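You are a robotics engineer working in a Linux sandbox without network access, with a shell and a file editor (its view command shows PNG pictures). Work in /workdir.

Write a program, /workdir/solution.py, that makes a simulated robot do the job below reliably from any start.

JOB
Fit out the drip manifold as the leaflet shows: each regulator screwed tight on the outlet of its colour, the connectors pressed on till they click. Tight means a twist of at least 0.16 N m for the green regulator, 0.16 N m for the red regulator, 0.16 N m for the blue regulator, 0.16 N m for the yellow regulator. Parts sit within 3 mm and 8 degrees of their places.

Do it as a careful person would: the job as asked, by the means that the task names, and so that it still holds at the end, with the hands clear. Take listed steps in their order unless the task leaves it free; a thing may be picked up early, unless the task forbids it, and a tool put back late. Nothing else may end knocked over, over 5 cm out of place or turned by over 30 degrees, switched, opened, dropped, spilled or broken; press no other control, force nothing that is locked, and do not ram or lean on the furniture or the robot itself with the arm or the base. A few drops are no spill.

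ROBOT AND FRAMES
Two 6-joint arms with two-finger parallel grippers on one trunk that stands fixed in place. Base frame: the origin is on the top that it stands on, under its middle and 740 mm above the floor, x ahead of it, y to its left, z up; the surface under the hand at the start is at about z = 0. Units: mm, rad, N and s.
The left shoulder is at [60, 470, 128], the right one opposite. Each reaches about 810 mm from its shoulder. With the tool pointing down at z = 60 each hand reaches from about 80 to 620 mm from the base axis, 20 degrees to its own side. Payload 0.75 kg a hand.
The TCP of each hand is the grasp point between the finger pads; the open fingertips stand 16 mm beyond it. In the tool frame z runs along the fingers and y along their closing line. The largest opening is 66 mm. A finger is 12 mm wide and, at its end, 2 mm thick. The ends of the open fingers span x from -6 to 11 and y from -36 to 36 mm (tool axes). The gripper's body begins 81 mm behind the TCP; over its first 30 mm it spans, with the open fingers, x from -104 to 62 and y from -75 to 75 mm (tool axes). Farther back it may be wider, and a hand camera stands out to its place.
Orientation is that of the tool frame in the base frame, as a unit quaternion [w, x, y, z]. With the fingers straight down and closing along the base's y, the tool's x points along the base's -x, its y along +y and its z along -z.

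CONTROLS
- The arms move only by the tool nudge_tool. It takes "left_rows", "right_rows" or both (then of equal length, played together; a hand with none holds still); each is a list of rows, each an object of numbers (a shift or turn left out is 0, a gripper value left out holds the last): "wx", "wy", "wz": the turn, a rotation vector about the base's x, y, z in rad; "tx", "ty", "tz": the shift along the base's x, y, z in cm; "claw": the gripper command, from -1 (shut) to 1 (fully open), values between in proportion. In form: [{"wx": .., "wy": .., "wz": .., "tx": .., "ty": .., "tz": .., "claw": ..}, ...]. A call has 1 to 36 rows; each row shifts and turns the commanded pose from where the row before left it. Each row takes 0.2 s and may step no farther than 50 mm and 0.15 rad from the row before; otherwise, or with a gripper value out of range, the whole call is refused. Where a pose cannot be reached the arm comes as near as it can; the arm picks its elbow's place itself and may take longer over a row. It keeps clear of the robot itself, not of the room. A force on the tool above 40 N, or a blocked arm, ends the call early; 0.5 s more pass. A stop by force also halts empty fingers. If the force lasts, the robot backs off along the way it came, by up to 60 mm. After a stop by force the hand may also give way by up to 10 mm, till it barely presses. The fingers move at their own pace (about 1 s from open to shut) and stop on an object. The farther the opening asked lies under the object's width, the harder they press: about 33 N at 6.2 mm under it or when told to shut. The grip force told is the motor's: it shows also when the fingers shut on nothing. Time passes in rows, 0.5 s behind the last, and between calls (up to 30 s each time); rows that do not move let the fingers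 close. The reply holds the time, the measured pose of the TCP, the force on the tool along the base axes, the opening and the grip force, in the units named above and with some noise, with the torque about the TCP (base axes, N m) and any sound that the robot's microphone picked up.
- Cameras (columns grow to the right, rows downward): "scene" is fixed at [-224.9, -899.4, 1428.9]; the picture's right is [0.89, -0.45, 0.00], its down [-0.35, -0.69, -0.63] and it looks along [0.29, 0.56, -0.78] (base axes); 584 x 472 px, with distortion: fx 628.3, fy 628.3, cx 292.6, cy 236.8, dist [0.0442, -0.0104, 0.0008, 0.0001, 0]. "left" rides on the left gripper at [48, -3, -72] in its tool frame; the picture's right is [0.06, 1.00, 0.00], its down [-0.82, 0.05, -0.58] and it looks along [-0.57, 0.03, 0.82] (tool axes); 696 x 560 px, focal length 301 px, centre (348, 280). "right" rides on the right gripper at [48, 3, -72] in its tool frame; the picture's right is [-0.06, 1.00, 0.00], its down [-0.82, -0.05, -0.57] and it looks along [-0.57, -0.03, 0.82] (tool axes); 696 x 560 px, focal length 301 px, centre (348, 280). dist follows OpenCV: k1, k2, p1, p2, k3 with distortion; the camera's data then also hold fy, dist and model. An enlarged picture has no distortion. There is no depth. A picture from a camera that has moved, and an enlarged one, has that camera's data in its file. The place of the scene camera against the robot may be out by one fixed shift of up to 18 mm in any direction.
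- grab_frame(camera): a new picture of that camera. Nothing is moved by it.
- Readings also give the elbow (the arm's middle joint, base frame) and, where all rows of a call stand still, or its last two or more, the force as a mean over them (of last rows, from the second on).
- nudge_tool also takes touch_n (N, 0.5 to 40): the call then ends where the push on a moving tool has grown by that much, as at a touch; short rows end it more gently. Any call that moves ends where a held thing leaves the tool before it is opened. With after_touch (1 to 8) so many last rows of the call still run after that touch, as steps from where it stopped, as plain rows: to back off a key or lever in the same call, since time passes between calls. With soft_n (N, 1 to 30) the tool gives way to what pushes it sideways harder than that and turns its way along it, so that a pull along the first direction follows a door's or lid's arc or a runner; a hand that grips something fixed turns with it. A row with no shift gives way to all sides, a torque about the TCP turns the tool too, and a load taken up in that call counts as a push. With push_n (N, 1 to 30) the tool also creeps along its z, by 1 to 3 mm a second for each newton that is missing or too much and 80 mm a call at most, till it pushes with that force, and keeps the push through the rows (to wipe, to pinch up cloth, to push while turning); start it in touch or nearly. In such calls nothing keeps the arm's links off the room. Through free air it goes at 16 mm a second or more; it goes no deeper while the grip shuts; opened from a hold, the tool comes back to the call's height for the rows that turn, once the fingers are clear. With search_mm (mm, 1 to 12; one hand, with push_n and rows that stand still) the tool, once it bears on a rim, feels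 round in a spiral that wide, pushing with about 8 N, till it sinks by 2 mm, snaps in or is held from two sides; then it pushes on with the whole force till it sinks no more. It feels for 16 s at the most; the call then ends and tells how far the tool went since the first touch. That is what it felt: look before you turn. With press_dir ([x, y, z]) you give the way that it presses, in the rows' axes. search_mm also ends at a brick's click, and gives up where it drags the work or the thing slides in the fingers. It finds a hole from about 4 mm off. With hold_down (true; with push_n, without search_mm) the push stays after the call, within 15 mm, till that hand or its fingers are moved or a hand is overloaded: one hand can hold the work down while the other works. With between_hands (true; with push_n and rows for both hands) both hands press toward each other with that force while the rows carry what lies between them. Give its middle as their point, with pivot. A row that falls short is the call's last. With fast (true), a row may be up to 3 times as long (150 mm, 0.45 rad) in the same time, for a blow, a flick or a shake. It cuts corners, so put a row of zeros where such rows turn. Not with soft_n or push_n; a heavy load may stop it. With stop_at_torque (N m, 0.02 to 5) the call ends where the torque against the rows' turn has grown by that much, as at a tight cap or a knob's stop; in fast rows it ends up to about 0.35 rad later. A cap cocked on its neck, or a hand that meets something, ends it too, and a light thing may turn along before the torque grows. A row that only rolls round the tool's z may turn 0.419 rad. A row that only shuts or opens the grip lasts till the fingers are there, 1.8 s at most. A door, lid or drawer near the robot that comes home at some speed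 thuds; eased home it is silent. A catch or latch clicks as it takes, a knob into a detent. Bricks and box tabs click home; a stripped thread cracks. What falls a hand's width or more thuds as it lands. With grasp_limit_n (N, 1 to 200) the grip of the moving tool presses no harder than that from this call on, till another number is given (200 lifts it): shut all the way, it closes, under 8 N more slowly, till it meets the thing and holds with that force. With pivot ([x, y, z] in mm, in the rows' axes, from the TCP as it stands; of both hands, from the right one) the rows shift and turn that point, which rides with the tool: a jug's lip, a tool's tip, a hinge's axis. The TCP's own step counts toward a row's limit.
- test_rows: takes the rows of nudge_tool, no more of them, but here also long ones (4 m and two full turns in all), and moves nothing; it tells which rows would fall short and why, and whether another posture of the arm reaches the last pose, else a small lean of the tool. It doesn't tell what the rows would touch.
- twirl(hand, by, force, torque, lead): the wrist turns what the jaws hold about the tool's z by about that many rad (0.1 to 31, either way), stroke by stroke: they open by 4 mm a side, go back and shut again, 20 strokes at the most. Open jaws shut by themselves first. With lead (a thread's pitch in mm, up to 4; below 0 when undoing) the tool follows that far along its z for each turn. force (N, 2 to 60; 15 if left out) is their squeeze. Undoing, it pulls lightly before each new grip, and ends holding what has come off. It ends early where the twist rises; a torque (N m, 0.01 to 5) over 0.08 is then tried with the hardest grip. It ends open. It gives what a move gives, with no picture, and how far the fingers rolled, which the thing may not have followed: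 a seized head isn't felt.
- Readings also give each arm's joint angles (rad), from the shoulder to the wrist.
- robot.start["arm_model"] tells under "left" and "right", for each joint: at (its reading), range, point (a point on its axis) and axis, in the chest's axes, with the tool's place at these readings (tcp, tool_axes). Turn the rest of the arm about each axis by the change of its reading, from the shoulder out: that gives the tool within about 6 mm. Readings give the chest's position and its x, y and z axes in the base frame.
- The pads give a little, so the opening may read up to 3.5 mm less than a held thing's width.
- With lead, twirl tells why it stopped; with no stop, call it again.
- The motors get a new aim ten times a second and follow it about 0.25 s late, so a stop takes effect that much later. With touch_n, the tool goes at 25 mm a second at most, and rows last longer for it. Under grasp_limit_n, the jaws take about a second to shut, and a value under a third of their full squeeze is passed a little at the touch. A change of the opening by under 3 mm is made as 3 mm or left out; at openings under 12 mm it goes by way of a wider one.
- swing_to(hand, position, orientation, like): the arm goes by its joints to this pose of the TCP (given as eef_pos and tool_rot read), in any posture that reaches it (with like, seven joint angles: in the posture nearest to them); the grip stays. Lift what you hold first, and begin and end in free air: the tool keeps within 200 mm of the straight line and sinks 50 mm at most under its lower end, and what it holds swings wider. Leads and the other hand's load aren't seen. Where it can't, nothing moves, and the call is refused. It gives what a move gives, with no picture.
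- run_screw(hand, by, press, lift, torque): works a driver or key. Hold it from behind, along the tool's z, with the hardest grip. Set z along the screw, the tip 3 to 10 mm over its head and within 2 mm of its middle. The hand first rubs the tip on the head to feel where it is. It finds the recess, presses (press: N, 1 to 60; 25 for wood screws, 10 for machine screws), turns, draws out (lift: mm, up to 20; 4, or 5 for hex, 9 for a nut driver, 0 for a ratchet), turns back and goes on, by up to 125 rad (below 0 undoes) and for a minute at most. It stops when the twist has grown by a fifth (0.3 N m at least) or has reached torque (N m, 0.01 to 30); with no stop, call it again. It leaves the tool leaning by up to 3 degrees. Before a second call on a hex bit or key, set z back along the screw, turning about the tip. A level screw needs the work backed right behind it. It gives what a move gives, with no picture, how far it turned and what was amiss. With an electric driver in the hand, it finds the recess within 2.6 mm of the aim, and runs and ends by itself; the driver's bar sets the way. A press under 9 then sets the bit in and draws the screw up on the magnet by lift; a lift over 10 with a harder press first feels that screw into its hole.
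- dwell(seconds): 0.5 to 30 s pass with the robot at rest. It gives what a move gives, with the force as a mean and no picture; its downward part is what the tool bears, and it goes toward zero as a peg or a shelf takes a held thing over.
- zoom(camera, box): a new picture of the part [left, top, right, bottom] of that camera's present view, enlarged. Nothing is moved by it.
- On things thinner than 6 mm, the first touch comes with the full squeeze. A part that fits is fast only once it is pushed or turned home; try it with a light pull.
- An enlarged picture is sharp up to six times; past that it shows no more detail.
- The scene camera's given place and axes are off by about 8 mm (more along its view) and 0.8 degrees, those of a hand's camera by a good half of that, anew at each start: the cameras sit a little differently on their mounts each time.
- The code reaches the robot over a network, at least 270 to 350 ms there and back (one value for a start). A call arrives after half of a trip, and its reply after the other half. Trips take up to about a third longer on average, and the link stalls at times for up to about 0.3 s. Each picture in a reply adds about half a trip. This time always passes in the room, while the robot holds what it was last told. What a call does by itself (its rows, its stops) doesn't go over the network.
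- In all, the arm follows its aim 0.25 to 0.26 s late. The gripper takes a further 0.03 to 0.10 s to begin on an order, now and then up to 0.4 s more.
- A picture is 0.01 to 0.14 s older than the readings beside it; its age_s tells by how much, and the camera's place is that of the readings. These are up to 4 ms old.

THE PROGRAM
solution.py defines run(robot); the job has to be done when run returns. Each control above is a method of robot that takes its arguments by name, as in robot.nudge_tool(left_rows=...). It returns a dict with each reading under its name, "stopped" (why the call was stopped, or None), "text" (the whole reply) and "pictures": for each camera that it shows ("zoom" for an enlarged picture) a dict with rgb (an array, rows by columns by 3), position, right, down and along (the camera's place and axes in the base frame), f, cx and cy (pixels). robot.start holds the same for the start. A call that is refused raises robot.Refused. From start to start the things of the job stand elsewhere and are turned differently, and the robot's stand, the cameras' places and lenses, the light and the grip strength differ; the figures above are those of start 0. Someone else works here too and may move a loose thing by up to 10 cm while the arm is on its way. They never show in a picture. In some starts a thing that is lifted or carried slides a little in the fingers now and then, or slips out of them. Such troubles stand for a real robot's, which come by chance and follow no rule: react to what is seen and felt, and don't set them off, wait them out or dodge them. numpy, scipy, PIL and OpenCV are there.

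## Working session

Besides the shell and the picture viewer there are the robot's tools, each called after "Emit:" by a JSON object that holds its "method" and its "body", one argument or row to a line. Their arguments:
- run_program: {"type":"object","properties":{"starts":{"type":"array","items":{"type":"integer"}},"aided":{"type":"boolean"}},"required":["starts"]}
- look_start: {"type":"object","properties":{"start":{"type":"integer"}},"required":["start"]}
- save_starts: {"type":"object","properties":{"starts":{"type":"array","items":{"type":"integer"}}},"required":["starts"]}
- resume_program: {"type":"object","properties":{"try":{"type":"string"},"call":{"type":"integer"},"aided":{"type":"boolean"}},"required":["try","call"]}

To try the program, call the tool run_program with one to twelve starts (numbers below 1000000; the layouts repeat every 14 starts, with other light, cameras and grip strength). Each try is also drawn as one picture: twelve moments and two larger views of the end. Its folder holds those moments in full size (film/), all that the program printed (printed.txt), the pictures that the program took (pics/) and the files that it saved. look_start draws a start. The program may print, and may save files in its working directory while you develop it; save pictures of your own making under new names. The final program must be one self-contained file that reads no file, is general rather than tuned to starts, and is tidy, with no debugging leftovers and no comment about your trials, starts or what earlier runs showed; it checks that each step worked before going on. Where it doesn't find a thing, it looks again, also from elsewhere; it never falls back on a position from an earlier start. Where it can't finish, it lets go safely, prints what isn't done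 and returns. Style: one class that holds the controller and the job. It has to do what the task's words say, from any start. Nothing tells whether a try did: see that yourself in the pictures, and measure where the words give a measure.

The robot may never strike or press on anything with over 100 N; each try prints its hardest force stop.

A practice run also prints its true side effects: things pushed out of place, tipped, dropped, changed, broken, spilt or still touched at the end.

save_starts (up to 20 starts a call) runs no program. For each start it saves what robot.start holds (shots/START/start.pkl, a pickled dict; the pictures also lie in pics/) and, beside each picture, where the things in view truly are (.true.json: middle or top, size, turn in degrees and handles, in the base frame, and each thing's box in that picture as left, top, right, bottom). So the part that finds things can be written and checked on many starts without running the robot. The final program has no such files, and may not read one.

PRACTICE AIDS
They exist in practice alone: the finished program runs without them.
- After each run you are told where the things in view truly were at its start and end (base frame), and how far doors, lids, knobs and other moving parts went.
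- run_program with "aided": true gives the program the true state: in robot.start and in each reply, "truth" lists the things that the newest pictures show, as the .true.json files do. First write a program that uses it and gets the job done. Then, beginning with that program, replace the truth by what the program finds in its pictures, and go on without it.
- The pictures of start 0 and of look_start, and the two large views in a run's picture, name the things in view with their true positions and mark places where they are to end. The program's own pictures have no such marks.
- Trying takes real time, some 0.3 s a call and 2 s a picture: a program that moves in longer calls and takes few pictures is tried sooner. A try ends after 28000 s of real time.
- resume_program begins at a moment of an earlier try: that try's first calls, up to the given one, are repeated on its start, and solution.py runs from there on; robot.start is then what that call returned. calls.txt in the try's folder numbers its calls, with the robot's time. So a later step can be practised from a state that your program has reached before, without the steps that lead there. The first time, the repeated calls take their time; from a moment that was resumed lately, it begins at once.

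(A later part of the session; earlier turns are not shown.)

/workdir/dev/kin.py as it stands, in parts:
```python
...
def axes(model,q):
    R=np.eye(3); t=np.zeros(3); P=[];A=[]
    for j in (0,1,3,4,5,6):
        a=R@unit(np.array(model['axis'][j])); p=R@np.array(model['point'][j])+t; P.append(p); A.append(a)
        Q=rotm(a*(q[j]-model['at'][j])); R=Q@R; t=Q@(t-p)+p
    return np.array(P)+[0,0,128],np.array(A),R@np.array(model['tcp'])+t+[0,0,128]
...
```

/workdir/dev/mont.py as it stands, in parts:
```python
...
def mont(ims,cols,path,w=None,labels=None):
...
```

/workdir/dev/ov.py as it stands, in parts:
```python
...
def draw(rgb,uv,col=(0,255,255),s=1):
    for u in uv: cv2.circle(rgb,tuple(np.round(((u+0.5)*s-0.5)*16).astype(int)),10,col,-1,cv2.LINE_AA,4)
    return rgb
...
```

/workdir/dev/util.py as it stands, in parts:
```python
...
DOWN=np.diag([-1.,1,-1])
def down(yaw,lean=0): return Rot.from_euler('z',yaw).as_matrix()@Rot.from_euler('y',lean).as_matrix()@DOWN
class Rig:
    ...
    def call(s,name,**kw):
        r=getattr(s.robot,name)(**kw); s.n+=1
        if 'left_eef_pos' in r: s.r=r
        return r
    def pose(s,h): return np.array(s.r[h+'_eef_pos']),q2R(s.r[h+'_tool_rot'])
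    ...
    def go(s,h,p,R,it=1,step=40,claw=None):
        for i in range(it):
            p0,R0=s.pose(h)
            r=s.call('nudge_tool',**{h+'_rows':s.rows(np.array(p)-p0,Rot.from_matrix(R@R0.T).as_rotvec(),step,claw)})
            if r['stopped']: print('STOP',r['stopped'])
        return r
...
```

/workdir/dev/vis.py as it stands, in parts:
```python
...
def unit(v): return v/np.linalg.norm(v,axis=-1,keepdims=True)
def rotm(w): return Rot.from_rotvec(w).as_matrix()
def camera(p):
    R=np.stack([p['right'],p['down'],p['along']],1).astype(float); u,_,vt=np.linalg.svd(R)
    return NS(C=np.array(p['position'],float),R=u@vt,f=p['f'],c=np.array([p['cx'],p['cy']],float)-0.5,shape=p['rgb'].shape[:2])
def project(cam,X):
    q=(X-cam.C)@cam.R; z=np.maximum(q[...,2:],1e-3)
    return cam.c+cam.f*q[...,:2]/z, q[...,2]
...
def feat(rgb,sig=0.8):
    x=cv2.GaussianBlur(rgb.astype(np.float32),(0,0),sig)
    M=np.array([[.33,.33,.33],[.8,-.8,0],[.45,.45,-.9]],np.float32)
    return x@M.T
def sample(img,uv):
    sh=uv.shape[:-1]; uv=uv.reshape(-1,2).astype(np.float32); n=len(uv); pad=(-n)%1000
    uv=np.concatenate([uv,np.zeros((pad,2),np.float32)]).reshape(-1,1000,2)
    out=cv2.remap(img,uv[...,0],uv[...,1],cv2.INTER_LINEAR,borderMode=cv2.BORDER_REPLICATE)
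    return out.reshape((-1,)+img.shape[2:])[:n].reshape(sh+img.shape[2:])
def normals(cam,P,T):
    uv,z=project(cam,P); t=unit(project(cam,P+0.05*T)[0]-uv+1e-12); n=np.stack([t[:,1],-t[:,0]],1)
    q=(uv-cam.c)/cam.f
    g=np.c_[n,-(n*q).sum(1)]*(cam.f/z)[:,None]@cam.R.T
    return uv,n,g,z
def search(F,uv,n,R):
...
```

```bash
cd /workdir/dev; cat > kin2.py <<'E'
from kin import *
from scipy.optimize import least_squares
def nominal(h):
    s=1 if h=='left' else -1
    al=unit(np.array([-0.5733,0.0345*s,0.8186])); ri=np.array([0.060*s,0.998,0]); ri=unit(ri-al*(al@ri))
    return np.array([47.7,-2.7*s,-71.8]),np.stack([ri,np.cross(al,ri),al],1)
def predict(th,P,A,p,R,h):
    tq=np.zeros(6)
    for j,k in((1,4),(2,4)): tq[j]=np.cross(P[k]-P[j],[0,0,-1])@A[j]/400
    dq=th[:6]+tq*np.r_[0,th[6:8],0,0,0]
    for j in range(5,-1,-1):
        Q=rotm(A[j]*dq[j]); p=Q@(p-P[j])+P[j]; R=Q@R
    m,M=nominal(h)
    return p+th[14:17]+R@(m+th[8:11]),R@rotm(th[11:14])@M
out={}
if __name__=='__main__':
  for run in sorted(set(d.run for d in data)):
    st=pickle.load(open(f"../shots/{run.split('start')[1]}/start.pkl",'rb'))
    for h in('left','right'):
        V=[d for d in data if d.run==run and d.h==h and d.sc>0.68 and d.l['tag']!='nearz' and d.n>800]
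        if len(V)<8: continue
        for d in V:
            rd=d.l['read']; d.P,d.A,_=axes(st['arm_model'][h],rd[h+'_joint angles']); d.R=q2R(rd[h+'_tool_rot']); d.p=np.array(rd[h+'_eef_pos'])
            d.L=np.linalg.cholesky(np.linalg.inv(np.linalg.inv(d.H)*4+np.diag([.3**2]*3+[.002**2]*3)))
        def res(th):
            o=[]
            for d in V:
                C,R=predict(th,d.P,d.A,d.p,d.R,h); o.append(np.r_[d.cam.C-C,Rot.from_matrix(d.cam.R@R.T).as_rotvec()])
            return np.array(o)
        for sb in (0.3,10):
            sd=np.r_[[.04]*3,[.06]*3,[.02]*2,[5]*3,[.01]*3,[sb]*3]
            r=least_squares(lambda th:np.r_[np.concatenate([d.L.T@e for d,e in zip(V,res(th))]),th/sd],np.zeros(17),x_scale=sd,loss='soft_l1'); th=r.x
            e=res(th); e[:,3:]*=57.3; cov=np.linalg.inv(r.jac.T@r.jac)
            print(run,h,'off',th[:6]*57.3,'sag',th[6:8]*57.3,'cam',th[8:11],th[11:14]*57.3,'base',th[14:],'cost %.0f'%r.cost)
        print('    rms',np.sqrt((e**2).mean(0)),'sd cam',np.sqrt(np.diag(cov))[8:14]*[1,1,1,57,57,57])
        out[run,h]=(th[8:14],cov[8:14,8:14])
  pickle.dump(out,open('mounts.pkl','wb'))
E
python3 kin2.py
```

```text
004_start0 left off [ 0.91  0.16 -0.4  -3.2   0.27  2.19] sag [0.07 0.23] cam [-0.55  0.61 -2.94] [-0.22  0.27 -0.08] base [ 0.13 -2.93  0.01] cost 27
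004_start0 left off [ 0.99 -0.19 -0.27 -3.22  0.29  2.27] sag [0.22 0.32] cam [-0.47  0.71 -0.15] [-0.21  0.25 -0.08] base [ 1.07 -3.6   2.4 ] cost 17
    rms [0.34 0.32 0.43 0.09 0.15 0.05] sd cam [0.25 0.53 4.41 0.08 0.08 0.57]
004_start0 right off [-0.23 -0.86  0.32  2.56 -4.37  0.29] sag [0.22 0.23] cam [ 0.46 -4.3  -0.04] [-0.08  0.07  0.04] base [-10.29  -2.56  -0.02] cost 79
004_start0 right off [-0.69  0.8  -1.1   2.57 -4.12 -0.16] sag [-0.46  0.59] cam [-0.09 -4.62 -2.7 ] [-0.14  0.11  0.03] base [-16.27  -3.61  -1.79] cost 25
    rms [0.44 0.57 0.37 0.11 0.08 0.12] sd cam [0.3  0.56 5.04 0.08 0.08 0.56]
004_start2 left off [-0.1  -1.15  1.39  1.49 -2.29 -4.55] sag [ 0.53 -0.89] cam [-7.43 -7.73  4.19] [ 0.07 -0.36  0.14] base [-1.79 -0.07 -0.02] cost 28
004_start2 left off [-0.59 -0.13  0.18  1.51 -1.99 -5.03] sag [ 0.05 -0.38] cam [-8.42 -7.49  0.07] [ 0.07 -0.38  0.14] base [-7.19 -0.29 -4.86] cost 12
    rms [0.36 0.2  0.24 0.05 0.09 0.06] sd cam [0.4  0.61 4.47 0.12 0.11 0.59]
004_start2 right off [-0.1  -0.6  -0.23  1.28 -1.37  1.  ] sag [0.28 0.99] cam [-2.53  6.5   4.33] [-0.16 -0.2  -0.02] base [-1.36 -0.34 -0.02] cost 25
004_start2 right off [-0.26 -0.07 -0.41  1.26 -1.6   0.85] sag [0.06 1.05] cam [-2.71  6.68  1.77] [-0.13 -0.14 -0.02] base [-3.32 -0.88 -0.96] cost 17
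    rms [0.37 0.38 0.31 0.06 0.09 0.04] sd cam [0.28 0.52 4.69 0.08 0.08 0.56]
004_start4 left off [-0.53  0.17  0.06  0.79  0.96  5.09] sag [-0.38 -0.52] cam [-3.    0.07  2.18] [-0.13  0.37 -0.08] base [ 0.51  0.21 -0.01] cost 45
004_start4 left off [-0.29 -0.13  0.51  0.82  0.93  5.33] sag [-0.25 -0.84] cam [-2.81  0.15  0.39] [-0.12  0.34 -0.08] base [ 2.74  0.65 -1.95] cost 40
    rms [0.73 0.46 0.75 0.14 0.14 0.17] sd cam [0.25 0.53 4.27 0.1  0.09 0.57]
004_start4 right off [ 0.94 -0.41  0.86 -2.5  -0.32  0.19] sag [ 0.53 -1.18] cam [-0.48  3.34 -0.1 ] [-0.01  0.09 -0.04] base [-0.21  2.06 -0.01] cost 26
004_start4 right off [ 0.71 -0.17  0.29 -2.53 -0.19 -0.03] sag [ 0.38 -0.74] cam [-0.64  3.36 -1.16] [-0.04  0.09 -0.04] base [-2.03  2.55 -1.66] cost 17
    rms [0.41 0.43 0.38 0.1  0.11 0.06] sd cam [0.25 0.53 4.6  0.08 0.08 0.56]
004_start7 left off [-0.77 -0.99  0.16  3.5  -1.2   1.9 ] sag [0.18 0.81] cam [ 4.5  -2.66 -8.04] [ 0.2  -0.33 -0.02] base [-0.14  1.99  0.02] cost 36
004_start7 left off [-0.98 -0.17 -0.06  3.5  -1.34  1.69] sag [-0.15  0.64] cam [ 4.38 -2.67  0.64] [ 0.21 -0.28 -0.02] base [-2.52  3.15 10.41] cost 25
    rms [0.37 0.72 0.61 0.08 0.09 0.09] sd cam [0.29 0.62 4.71 0.09 0.09 0.56]
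004_start7 right off [-0.21  0.3  -0.49 -0.18  0.46  0.03] sag [0.01 0.76] cam [-3.41 -1.56  6.31] [-0.21 -0.23  0.03] base [ 0.43  0.03 -0.01] cost 18
004_start7 right off [ 0.11 -0.56  0.23 -0.15  0.38  0.34] sag [0.44 0.51] cam [-3.19 -1.48  2.11] [-0.17 -0.25  0.03] base [ 3.8   0.35 -4.44] cost 11
    rms [0.35 0.29 0.28 0.1  0.1  0.07] sd cam [0.23 0.51 5.02 0.09 0.09 0.56]
005_start5 left off [-2.23 -0.18 -1.01  4.99  1.62 -0.31] sag [0.08 0.02] cam [-1.   -4.8   2.36] [0.62 0.03 0.05] base [ 0.29  2.36 -0.02] cost 24
005_start5 left off [-1.8  -0.47 -0.05  5.21  0.95 -0.04] sag [0.19 0.12] cam [-2.51 -4.13 -0.46] [ 0.39 -0.    0.03] base [3.11 3.75 1.05] cost 11
    rms [0.33 0.24 0.32 0.13 0.16 0.04] sd cam [0.62 0.74 4.36 0.21 0.2  0.56]
```

```bash
cd /workdir/dev; cat > fing.py <<'E'
from kin2 import *
mounts=pickle.load(open('mounts.pkl','rb'))
def mcam(pic,h,m):
    cam=camera(pic); c,M=nominal(h); cam.C=c+m[:3]; cam.R=rotm(m[3:])@M; return cam
# params: A(3) B(3) D(x,y at z=-25) A2(3) E(x,z at y=25)
def segs(f,gap):
    A=f[0:3];B=f[3:6];D=np.r_[f[6:8],-30];A2=f[8:11];E=np.r_[f[11],14,f[12]]
    P=[];T=[]
    for s in(1,-1):
        for a,b,u in((A,B,np.linspace(.15,.85,14)),(B,D,np.linspace(.03,1,50)**1.0),(A2,E,np.linspace(.08,1,30))):
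            X=a+u[:,None]*(b-a); X[:,1]=s*(X[:,1]+gap/2); P.append(X); T.append(np.tile(unit(b-a)*[1,s,1],(len(u),1)))
    return np.concatenate(P),np.concatenate(T)
if __name__=='__main__':
    L=pickle.load(open('../runs/004_start0/log.pkl','rb')); l=[l for l in L if l['cam']=='right' and l['tag']=='claw'][0]
    cam=mcam(l['pic'],'right',mounts['004_start0','right'][0])
    def hit(u,y):
        d=cam.R@np.r_[(np.array(u)-cam.c)/cam.f,1]; return cam.C+d*(y-cam.C[1])/d[1]
    for a,b in (((257,226),(468,214)),((263,252),(462,241)),((180,510),(580,507))): print(hit(a,-33),hit(b,33))
    print(hit((100,287),-33-20),hit((650,256),33+20))
E
python3 fing.py
```

```text
[  8.49 -33.    13.92] [ 9.   33.   12.66]
[ -0.72 -33.    13.37] [-0.81 33.   13.63]
[-10.06 -33.   -55.59] [-14.12  33.   -55.3 ]
[ 15.23 -53.   -26.3 ] [ 15.56  53.   -25.92]
```

```bash
cd /workdir/dev; cat > fing2.py <<'E'
from fing import *
f=np.array([8.7,0,16,-0.8,0,16,-9,0,8.7,1,16,13.3,-10.])
cams=[]
for (run,h),(m,cov) in mounts.items():
    if not run.startswith('004'): continue
    L=pickle.load(open(f'../runs/{run}/log.pkl','rb'))
    pics=[(l['pic'],l['read'][h+'_finger_gap'],feat(l['pic']['rgb'])) for l in L if l['cam']==h and l['tag'] in('claw','clawz') and l['read'][h+'_finger_gap']>10]
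    c=NS(run=run,h=h,m0=m,W=np.linalg.inv(cov+np.diag([.2**2,.2**2,100,0,0,.01**2])),m=m.copy(),pics=pics); cams.append(c)
    pic,gap,F=pics[0]; P,T=segs(f,gap); best=(-1,)
    g=cv2.GaussianBlur(pic['rgb'].astype(np.float32).mean(2),(0,0),1)
    for dz in np.arange(-14,14,1.):
      for dy in(-2,-1,0,1,2):
        for dx in(-2,0,2):
            cam=mcam(pic,h,m+[dx,dy,dz,0,0,0]); uv,n,_,_=normals(cam,P,T); sc=np.abs(np.log(sample(g,uv+2*n)+20)-np.log(sample(g,uv-2*n)+20)).mean()
            if sc>best[0]: best=(sc,np.array([dx,dy,dz,0,0,0]))
    c.m=m+best[1]
nf=len(f); f0=f.copy()
for R in (14,10,8,6,4,3,3,3,3,3):
    n=nf+6*len(cams); H=np.zeros((n,n)); b=np.zeros(n); rs=[]
    for i,c in enumerate(cams):
        sl=slice(nf+6*i,nf+6*i+6)
        for pic,gap,F in c.pics:
            cam=mcam(pic,c.h,c.m); P,T=segs(f,gap); uv,nn,g,z=normals(cam,P,T); d,st=search(F,uv,nn,R)
            ok=(uv>4).all(1)&(uv<[690,555]).all(1)&(st>0.1)
            J=np.zeros((len(d),n)); J[:,sl]=-np.c_[g,np.cross(P-cam.C,g)]
            for j in range(nf): J[:,j]=((segs(f+np.eye(nf)[j],gap)[0]-P)*g).sum(1)
            w=ok/(1+(d/(R/3))**2)**2; H+=J.T@(J*w[:,None]); b+=J.T@(w*d); rs.append(d[ok])
        H[sl,sl]+=c.W; b[sl]-=c.W@(c.m-c.m0)
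    lam=np.full(nf,0.1); lam[2]=1e5; H[:nf,:nf]+=np.diag(lam); b[:nf]-=lam*(f-f0)
    dx=np.linalg.solve(H,b); f+=dx[:nf]
    for i,c in enumerate(cams): c.m=c.m+dx[nf+6*i:nf+6*i+6]
    print(R,np.median(np.abs(np.concatenate(rs))),f)
print(np.sqrt(np.diag(np.linalg.inv(H)))[:nf])
for c in cams: print(c.run,c.h,c.m*[1,1,1,57.3,57.3,57.3],(c.m-c.m0)*[1,1,1,57.3,57.3,57.3])
ims=[]
for c in cams[:2]:
    for pic,gap,F in c.pics[0:2]+c.pics[5:6]: ims.append(draw(pic['rgb'].copy(),project(mcam(pic,c.h,c.m),segs(f,gap)[0])[0]))
mont(ims,3,'../pics/a.png',600)
E
python3 fing2.py
```

```text
14 1.308201864361763 [  8.7    0.01  16.    -1.31  -0.15  15.57 -16.14   3.51   8.38   1.52  16.2   13.85 -11.68]
10 0.31537116318941116 [  8.79  -0.02  16.    -1.4   -0.11  15.81 -18.15   4.54   8.36   1.62  16.21  13.73 -11.29]
8 0.19641445577144623 [  8.75  -0.02  16.    -1.41  -0.11  15.83 -18.29   4.61   8.35   1.65  16.22  13.71 -11.24]
6 0.1885208562016487 [  8.75  -0.02  16.    -1.41  -0.11  15.82 -18.3    4.62   8.35   1.65  16.22  13.71 -11.23]
4 0.18657228350639343 [  8.75  -0.01  16.    -1.41  -0.11  15.81 -18.28   4.61   8.35   1.66  16.23  13.71 -11.24]
3 0.18633998930454254 [  8.75  -0.01  16.    -1.41  -0.11  15.81 -18.27   4.61   8.34   1.67  16.23  13.71 -11.24]
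3 0.18498912453651428 [  8.75  -0.01  16.    -1.4   -0.11  15.81 -18.26   4.61   8.34   1.68  16.23  13.71 -11.24]
3 0.18483427166938782 [  8.75  -0.01  16.    -1.4   -0.11  15.81 -18.26   4.61   8.34   1.68  16.23  13.71 -11.25]
3 0.18498259782791138 [  8.75  -0.01  16.    -1.4   -0.11  15.8  -18.26   4.61   8.34   1.68  16.23  13.71 -11.24]
3 0.1858259066939354 [  8.75  -0.01  16.    -1.4   -0.11  15.8  -18.26   4.61   8.34   1.68  16.23  13.71 -11.25]
[3.16 0.04 0.   0.12 0.01 0.12 0.13 0.02 0.57 1.28 2.84 0.14 0.24]
004_start0 left [-0.66  0.62 -3.67 -0.31  0.31 -0.05] [-0.19 -0.09 -3.51 -0.1   0.05  0.03]
004_start0 right [-0.32 -4.48 -1.25 -0.    0.12 -0.19] [-0.22  0.15  1.45  0.13  0.01 -0.22]
004_start2 left [-8.44 -7.72  4.21 -0.09 -0.35  0.12] [-0.02 -0.23  4.15 -0.16  0.03 -0.02]
004_start2 right [-2.99  7.09  4.34 -0.07 -0.08  0.6 ] [-0.28  0.4   2.57  0.06  0.06  0.62]
004_start4 left [-2.4   0.36  0.48 -0.25  0.29  0.07] [ 0.41  0.21  0.08 -0.13 -0.06  0.15]
004_start4 right [-0.77  3.66 -1.17  0.01  0.11  0.16] [-0.13  0.3  -0.    0.05  0.02  0.2 ]
004_start7 left [ 4.73 -2.57 -8.16  0.07 -0.35 -0.06] [ 0.35  0.1  -8.81 -0.14 -0.07 -0.04]
004_start7 right [-3.42 -1.85  6.39 -0.07 -0.18 -0.49] [-0.23 -0.36  4.28  0.11  0.07 -0.52]
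```

View /workdir/pics/a.png

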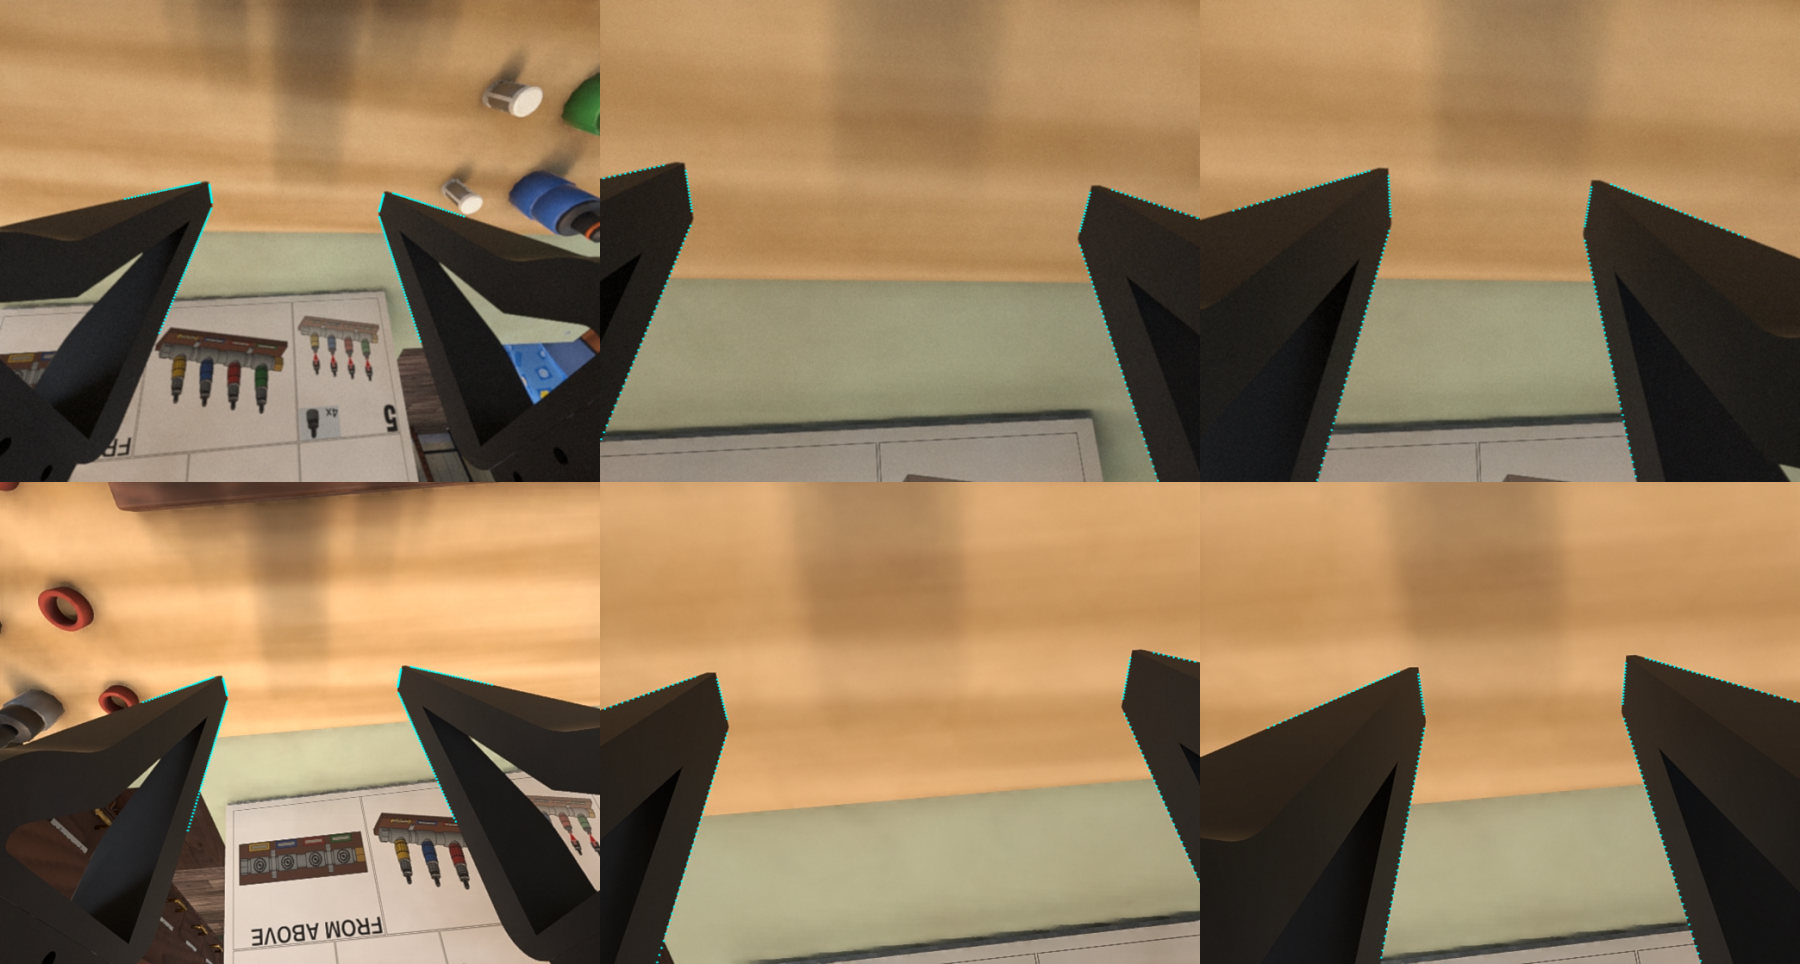

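```bash
cd /workdir; cat > solution.py <<'E'
import sys; sys.path.insert(0,'/workdir/dev')
from util import *
np.set_printoptions(precision=1,suppress=True,linewidth=150)
def run(robot):
    g=Rig(robot); h='left'
    g.go('right',[300,-330,260],down(0))
    for P in ([280,140,150],[280,-20,150],[230,260,120]):
        P=np.array(P,float)
        g.go(h,P,down(0)); g.call('swing_to',hand=h,position=list(P),orientation=[0,0,1,0])
        cmd=[np.zeros(6)]
        def path(pts,tag):
            rows=[]
            for p in pts:
                p=np.r_[p,np.zeros(6-len(p))]; d=p-cmd[0]; cmd[0]=p
                rows.append(dict(zip(('tx','ty','tz','wx','wy','wz'),map(float,np.r_[d[:3]/10,d[3:]]))))
            t=g.r['t']; g.call('nudge_tool',left_rows=rows); p,R=g.pose(h)
            print(tag,'err',p-P-cmd[0][:3],np.degrees(Rot.from_matrix(R@DOWN.T).as_rotvec()),np.array(g.r['left_contact_force']),'dt %.1f'%(g.r['t']-t))
        print(P); path([[0,0,0]],'still')
        rad=(P-[60,470,0])*[1,1,0]; rad/=np.linalg.norm(rad); tan=np.array([-rad[1],rad[0],0]); up=np.array([0,0,1.])
        rng=np.random.default_rng(0)
        for k in range(4):
            o=np.r_[rng.uniform(-2,2,2),0]
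            path([o+up*12+tan*6,o+up*12+tan*6,o+up*8+tan*4,o+up*4+tan*2,o,o],'slant')
            if k>1:
                g.call('dwell',seconds=1.0); print('   dwell',g.pose(h)[0]-P-cmd[0][:3])
                path([o-up*3,o-up*6,o-up*9],'   down9'); path([o-up*12,o-up*15,o-up*18],'   down18')
        for k in range(4):
            o=np.r_[rng.uniform(-2,2,2),0]
            path([o+up*12,o+up*12,o+up*8,o+up*4,o,o],'vert')
        for k in range(4):
            o=np.r_[rng.uniform(-2,2,2),0]
            path([o+a*(up*1+tan*.8+rad*.3) for a in (8,-6,4.5,-3.3,2.4,-1.7,1.1,-.6,0)],'dither')
            if k>1: path([o-up*3,o-up*6,o-up*9],'   down9')
        g.go(h,P+[0,0,40],down(0))
    g.go(h,[200,100,200],down(0))
    for X in ([140,0,150],[140,0,30],[110,0,30],[80,0,30],[390,0,100],[390,0,130]):
        d=(np.array(X)-g.pose(h)[0])/10
        print(X,g.call('test_rows',left_rows=[dict(tx=d[0],ty=d[1],tz=d[2])])['text'])
    g.go(h,[140,0,200],down(0)); g.go(h,[140,0,60],down(0)); g.pic('scene'); g.pic('left')
    p=g.pic('scene'); d=np.array([140,0,120])-p['position']; z=d@p['along']; u=p['cx']+p['f']*(d@p['right'])/z; v=p['cy']+p['f']*(d@p['down'])/z
    g.pic('scene',[u-120,v-100,u+120,v+100])
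E
```

```text
(no output)
```

Emit:
{"method": "run_program", "body": {
  "starts": [8]
}}

```text
start 8: the program ran to its end; ended at 144 s after 86 calls; force stops 0; side effects: none; picture: runs/006_start8/film.png
truly, at the start (base frame, mm): gauze strainer middle [230.0, 215.0, 25.0], turned -90.0 degrees; sealing collar middle [230.0, -270.0, 15.0], turned -90.0 degrees; gauze strainer middle [300.0, 215.0, 25.0], turned -90.0 degrees; sealing collar middle [300.0, -270.0, 15.0], turned -90.0 degrees; gauze strainer middle [370.0, 215.0, 25.0], turned -90.0 degrees; sealing collar middle [370.0, -270.0, 15.0], turned -90.0 degrees; gauze strainer middle [440.0, 215.0, 25.0], turned -90.0 degrees; sealing collar middle [440.0, -270.0, 15.0], turned -90.0 degrees; green regulator middle [370.0, 290.0, 44.0], turned -90.0 degrees; red regulator middle [230.0, 290.0, 44.0], turned -90.0 degrees; blue regulator middle [440.0, 290.0, 44.0], turned -90.0 degrees; yellow regulator middle [300.0, 290.0, 44.0], turned -90.0 degrees; hose connector middle [230.0, -335.0, 38.0], turned -90.0 degrees; hose connector middle [300.0, -335.0, 38.0], turned -90.0 degrees; hose connector middle [370.0, -335.0, 38.0], turned -90.0 degrees; hose connector middle [440.0, -335.0, 38.0], turned -90.0 degrees
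truly, at the end (base frame, mm): gauze strainer middle [230.0, 215.0, 25.0], turned -90.0 degrees; sealing collar middle [230.0, -270.0, 15.0], turned -90.0 degrees; sealing collar middle [300.0, -270.0, 15.0], turned -90.0 degrees; sealing collar middle [370.0, -270.0, 15.0], turned -90.0 degrees; gauze strainer middle [440.0, 215.0, 25.0], turned -90.0 degrees; sealing collar middle [440.0, -270.0, 15.0], turned -90.0 degrees; green regulator middle [370.0, 290.0, 44.0], turned -90.0 degrees; red regulator middle [230.0, 290.0, 44.0], turned -90.0 degrees; blue regulator middle [440.0, 290.0, 44.0], turned -90.0 degrees; yellow regulator middle [300.0, 290.0, 44.0], turned -90.0 degrees; hose connector middle [230.0, -335.0, 38.0], turned -90.0 degrees; hose connector middle [300.0, -335.0, 38.0], turned -90.0 degrees; hose connector middle [370.0, -335.0, 38.0], turned -90.0 degrees; hose connector middle [440.0, -335.0, 38.0], turned -90.0 degrees; drip manifold middle [273.0, -30.0, 50.0], turned -90.0 degrees; manifold board middle [340.0, 0.0, 5.0], turned -90.0 degrees
.7] dt 1.6
slant err [  2.5   1.5 -11.9] [ 1.3  0.6 -0.1] [ 1.7 -4.7  1.7] dt 2.0
   dwell [  2.4   1.5 -12. ]
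   down9 err [  1.7   1.1 -12.5] [1.4 0.7 0. ] [ 2.4 -5.2  2.6] dt 1.4
   down18 err [  1.5   1.6 -14.7] [1.5 0.7 0. ] [ 3.1 -6.9  1.4] dt 1.6
vert err [  1.4   1.1 -13.7] [ 1.5  0.7 -0.1] [ 2.8 -6.   1.7] dt 2.0
vert err [ 1.4  1.4 -9. ] [1.  0.5 0. ] [ 2.3 -2.7  1.5] dt 2.0
vert err [ 1.3  1.1 -8.7] [0.9 0.5 0. ] [ 1.  -4.3  2.3] dt 2.0
vert err [  1.5   1.7 -12.1] [1.3 0.6 0. ] [ 3.  -6.   1.7] dt 2.1
dither err [  0.4   2.  -17. ] [1.8 0.9 0. ] [-0.1  0.3 -1.4] dt 2.8
dither err [  0.7   1.2 -16.8] [1.7 0.8 0. ] [ 3.7 -8.1  2.7] dt 2.6
dither err [  0.9   2.2 -16.1] [1.7 0.9 0. ] [-0.4  1.1 -0.6] dt 2.7
   down9 err [  1.3   1.1 -13.9] [1.5 0.7 0. ] [ 2.5 -6.   1.3] dt 1.4
dither err [  0.8   2.1 -19.1] [1.9 1.  0. ] [ 0.4 -0.3 -2. ] dt 2.6
   down9 err [  1.1   1.6 -15.7] [1.7 0.9 0. ] [ 4.3 -7.4  2.3] dt 1.4
[230. 260. 120.]
still err [-1.2  0.5 -0.5] [ 0.2  0.1 -0.1] [ 0.8 -0.6  2.9] dt 1.0
slant err [ 0.2  1.3 -0.1] [ 0.2  0.1 -0.1] [ 1.4 -0.8  1.6] dt 2.1
slant err [-0.3  0.9 -0.7] [0.3 0.1 0. ] [ 0.9 -0.7  2.8] dt 2.0
slant err [-0.2  1.5 -0.5] [ 0.2  0.1 -0.1] [0.4 0.1 2.1] dt 2.1
   dwell [-0.4  1.6 -0.9]
   down9 err [-0.4  1.4  0. ] [ 0.2  0.1 -0.1] [ 0.4 -0.2  2.5] dt 1.5
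   down18 err [-0.3  1.2 -0.2] [ 0.2  0.1 -0.1] [ 0.8 -0.8  1.8] dt 1.3
slant err [-0.8  1.  -0.2] [ 0.2  0.1 -0.1] [0.3 0.3 2.4] dt 2.0
   dwell [-1.   1.2 -0.6]
   down9 err [-1.   0.8  0. ] [ 0.2  0.  -0.1] [-0.4 -0.1  2.6] dt 1.5
   down18 err [-0.6  0.5  0. ] [ 0.2  0.1 -0.1] [ 0.8 -0.2  2.7] dt 1.4
vert err [-1.4  0.4 -0.4] [ 0.2  0.1 -0.1] [0.2 0.2 1. ] dt 2.1
vert err [-0.8  0.6 -0.2] [0.2 0.1 0. ] [ 0.6 -0.5  2.7] dt 2.0
vert err [-0.8  0.3 -0.3] [0.2 0.1 0. ] [ 1.6 -1.1  1.8] dt 2.1
vert err [-1.2  1.  -1.3] [0.2 0.1 0. ] [ 0.6 -0.1  2.3] dt 2.0
dither err [-1.9  0.8 -2.5] [ 0.3  0.2 -0.1] [ 0.7 -0.8  1.3] dt 2.6
dither err [-2.1  1.2 -3.8] [0.6 0.5 0. ] [ 0.4 -0.4  0.2] dt 2.7
dither err [-1.9  1.2 -3.3] [0.5 0.3 0. ] [-0.1 -0.1  1.4] dt 2.6
   down9 err [-1.2  0.3 -0.6] [0.2 0.  0. ] [-0.2  0.   1.5] dt 1.4
dither err [-1.6  1.9 -5.8] [ 0.9  0.7 -0.1] [ 2.4 -1.9 -1.3] dt 2.7
   down9 err [-0.2  0.2 -0.3] [ 0.2  0.1 -0.1] [-0.6 -1.2  1.8] dt 1.4
[140, 0, 150] every row is in reach
[140, 0, 30] every row is in reach
[110, 0, 30] every row is in reach
[80, 0, 30] every row is in reach
[390, 0, 100] every row is in reach
[390, 0, 130] every row is in reach
```

```bash
cd /workdir; cat runs/006*/printed.txt; ls runs/006*/pics
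```

```text
[280. 140. 150.]
still err [-1.   1.5 -3.5] [0.5 0.3 0. ] [-1.4  1.7  0.9] dt 1.0
slant err [ 0.9  0.7 -1.9] [0.3 0.2 0.1] [ 0.9 -0.5  1.9] dt 2.0
slant err [-0.2  1.4 -3.8] [0.5 0.3 0.1] [ 0.9 -1.   2. ] dt 2.0
slant err [ 0.   1.1 -5. ] [0.7 0.5 0.1] [ 1.2 -2.   1.5] dt 2.0
   dwell [-0.2  1.2 -5.3]
   down9 err [ 0.   1.  -1.3] [0.2 0.2 0.1] [-0.9 -1.1  1.4] dt 1.5
   down18 err [-0.2  1.4 -1.2] [0.2 0.2 0.1] [ 0.4 -0.5  2.5] dt 1.4
slant err [ 0.1  1.1 -6.9] [1.  0.7 0.1] [ 2.4 -3.5  1. ] dt 2.0
   dwell [-0.1  1.3 -7.1]
   down9 err [-0.   1.2 -3.7] [0.6 0.5 0.1] [ 1. -1.  1.] dt 1.5
   down18 err [ 0.3  1.1 -2. ] [0.3 0.2 0.1] [0.  0.7 2.4] dt 1.5
vert err [-0.1  0.7 -6.7] [0.9 0.6 0.1] [ 1.7 -3.2  1.5] dt 2.0
vert err [-0.3  1.3 -2.3] [0.3 0.2 0.1] [ 0.7 -0.4  1.4] dt 2.0
vert err [-0.5  1.3 -2.4] [0.3 0.3 0.1] [ 0.7 -1.2  1.4] dt 2.1
vert err [-0.4  1.1 -3.3] [0.5 0.3 0.1] [ 1.1 -2.2  0.9] dt 2.0
dither err [-2.3  1.1 -6.4] [0.8 0.5 0.1] [ 0.3 -1.5 -0.1] dt 2.6
dither err [-2.1  1.2 -7.6] [1.  0.6 0.1] [ 1.1 -1.   1.2] dt 2.6
dither err [-1.5  1.9 -7. ] [0.9 0.6 0.1] [-0.2 -0.4  0. ] dt 2.7
   down9 err [-0.7  0.9 -2.3] [0.3 0.2 0.1] [ 0.4 -1.5  0.9] dt 1.4
dither err [-1.9  1.6 -7.4] [1.  0.6 0.1] [-0.7 -0.9 -0.5] dt 2.6
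   down9 err [-1.1  0.2 -1.9] [0.3 0.2 0.1] [ 0.3 -0.5  1.3] dt 1.4
[280. -20. 150.]
still err [-0.1  1.1 -5.7] [ 0.7  0.3 -0.1] [-1.5  2.3 -0.2] dt 1.1
slant err [ 2.2  0.7 -5.4] [ 0.7  0.3 -0.1] [ 1.6 -1.   2.4] dt 2.0
slant err [ 1.9  1.2 -7.6] [ 0.9  0.5 -0.1] [ 0.8 -3.1  1.7] dt 2.0
slant err [  2.1   0.8 -12.4] [ 1.3  0.6 -0.1] [ 2.2 -5.   1.8] dt 2.1
   dwell [  1.9   0.8 -13.1]
   down9 err [  1.6   1.3 -14.9] [ 1.6  0.7 -0.1] [ 4.  -6.1  1.3] dt 1.4
   down18 err [  1.5   1.6 -15.4] [ 1.6  0.8 -0.1] [ 3.1 -7.3  0.7] dt 1.6
slant err [  2.5   1.5 -11.9] [ 1.3  0.6 -0.1] [ 1.7 -4.7  1.7] dt 2.0
   dwell [  2.4   1.5 -12. ]
   down9 err [  1.7   1.1 -12.5] [1.4 0.7 0. ] [ 2.4 -5.2  2.6] dt 1.4
   down18 err [  1.5   1.6 -14.7] [1.5 0.7 0. ] [ 3.1 -6.9  1.4] dt 1.6
vert err [  1.4   1.1 -13.7] [ 1.5  0.7 -0.1] [ 2.8 -6.   1.7] dt 2.0
vert err [ 1.4  1.4 -9. ] [1.  0.5 0. ] [ 2.3 -2.7  1.5] dt 2.0
vert err [ 1.3  1.1 -8.7] [0.9 0.5 0. ] [ 1.  -4.3  2.3] dt 2.0
vert err [  1.5   1.7 -12.1] [1.3 0.6 0. ] [ 3.  -6.   1.7] dt 2.1
dither err [  0.4   2.  -17. ] [1.8 0.9 0. ] [-0.1  0.3 -1.4] dt 2.8
dither err [  0.7   1.2 -16.8] [1.7 0.8 0. ] [ 3.7 -8.1  2.7] dt 2.6
dither err [  0.9   2.2 -16.1] [1.7 0.9 0. ] [-0.4  1.1 -0.6] dt 2.7
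   down9 err [  1.3   1.1 -13.9] [1.5 0.7 0. ] [ 2.5 -6.   1.3] dt 1.4
dither err [  0.8   2.1 -19.1] [1.9 1.  0. ] [ 0.4 -0.3 -2. ] dt 2.6
   down9 err [  1.1   1.6 -15.7] [1.7 0.9 0. ] [ 4.3 -7.4  2.3] dt 1.4
[230. 260. 120.]
still err [-1.2  0.5 -0.5] [ 0.2  0.1 -0.1] [ 0.8 -0.6  2.9] dt 1.0
slant err [ 0.2  1.3 -0.1] [ 0.2  0.1 -0.1] [ 1.4 -0.8  1.6] dt 2.1
slant err [-0.3  0.9 -0.7] [0.3 0.1 0. ] [ 0.9 -0.7  2.8] dt 2.0
slant err [-0.2  1.5 -0.5] [ 0.2  0.1 -0.1] [0.4 0.1 2.1] dt 2.1
   dwell [-0.4  1.6 -0.9]
   down9 err [-0.4  1.4  0. ] [ 0.2  0.1 -0.1] [ 0.4 -0.2  2.5] dt 1.5
   down18 err [-0.3  1.2 -0.2] [ 0.2  0.1 -0.1] [ 0.8 -0.8  1.8] dt 1.3
slant err [-0.8  1.  -0.2] [ 0.2  0.1 -0.1] [0.3 0.3 2.4] dt 2.0
   dwell [-1.   1.2 -0.6]
   down9 err [-1.   0.8  0. ] [ 0.2  0.  -0.1] [-0.4 -0.1  2.6] dt 1.5
   down18 err [-0.6  0.5  0. ] [ 0.2  0.1 -0.1] [ 0.8 -0.2  2.7] dt 1.4
vert err [-1.4  0.4 -0.4] [ 0.2  0.1 -0.1] [0.2 0.2 1. ] dt 2.1
vert err [-0.8  0.6 -0.2] [0.2 0.1 0. ] [ 0.6 -0.5  2.7] dt 2.0
vert err [-0.8  0.3 -0.3] [0.2 0.1 0. ] [ 1.6 -1.1  1.8] dt 2.1
vert err [-1.2  1.  -1.3] [0.2 0.1 0. ] [ 0.6 -0.1  2.3] dt 2.0
dither err [-1.9  0.8 -2.5] [ 0.3  0.2 -0.1] [ 0.7 -0.8  1.3] dt 2.6
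dither err [-2.1  1.2 -3.8] [0.6 0.5 0. ] [ 0.4 -0.4  0.2] dt 2.7
dither err [-1.9  1.2 -3.3] [0.5 0.3 0. ] [-0.1 -0.1  1.4] dt 2.6
   down9 err [-1.2  0.3 -0.6] [0.2 0.  0. ] [-0.2  0.   1.5] dt 1.4
dither err [-1.6  1.9 -5.8] [ 0.9  0.7 -0.1] [ 2.4 -1.9 -1.3] dt 2.7
   down9 err [-0.2  0.2 -0.3] [ 0.2  0.1 -0.1] [-0.6 -1.2  1.8] dt 1.4
[140, 0, 150] every row is in reach
[140, 0, 30] every row is in reach
[110, 0, 30] every row is in reach
[80, 0, 30] every row is in reach
[390, 0, 100] every row is in reach
[390, 0, 130] every row is in reach
000_left.json
000_left.png
000_right.json
000_right.png
000_scene.json
000_scene.png
105_scene.json
105_scene.png
106_left.json
106_left.png
107_scene.json
107_scene.png
108_zoom.json
108_zoom.png
```

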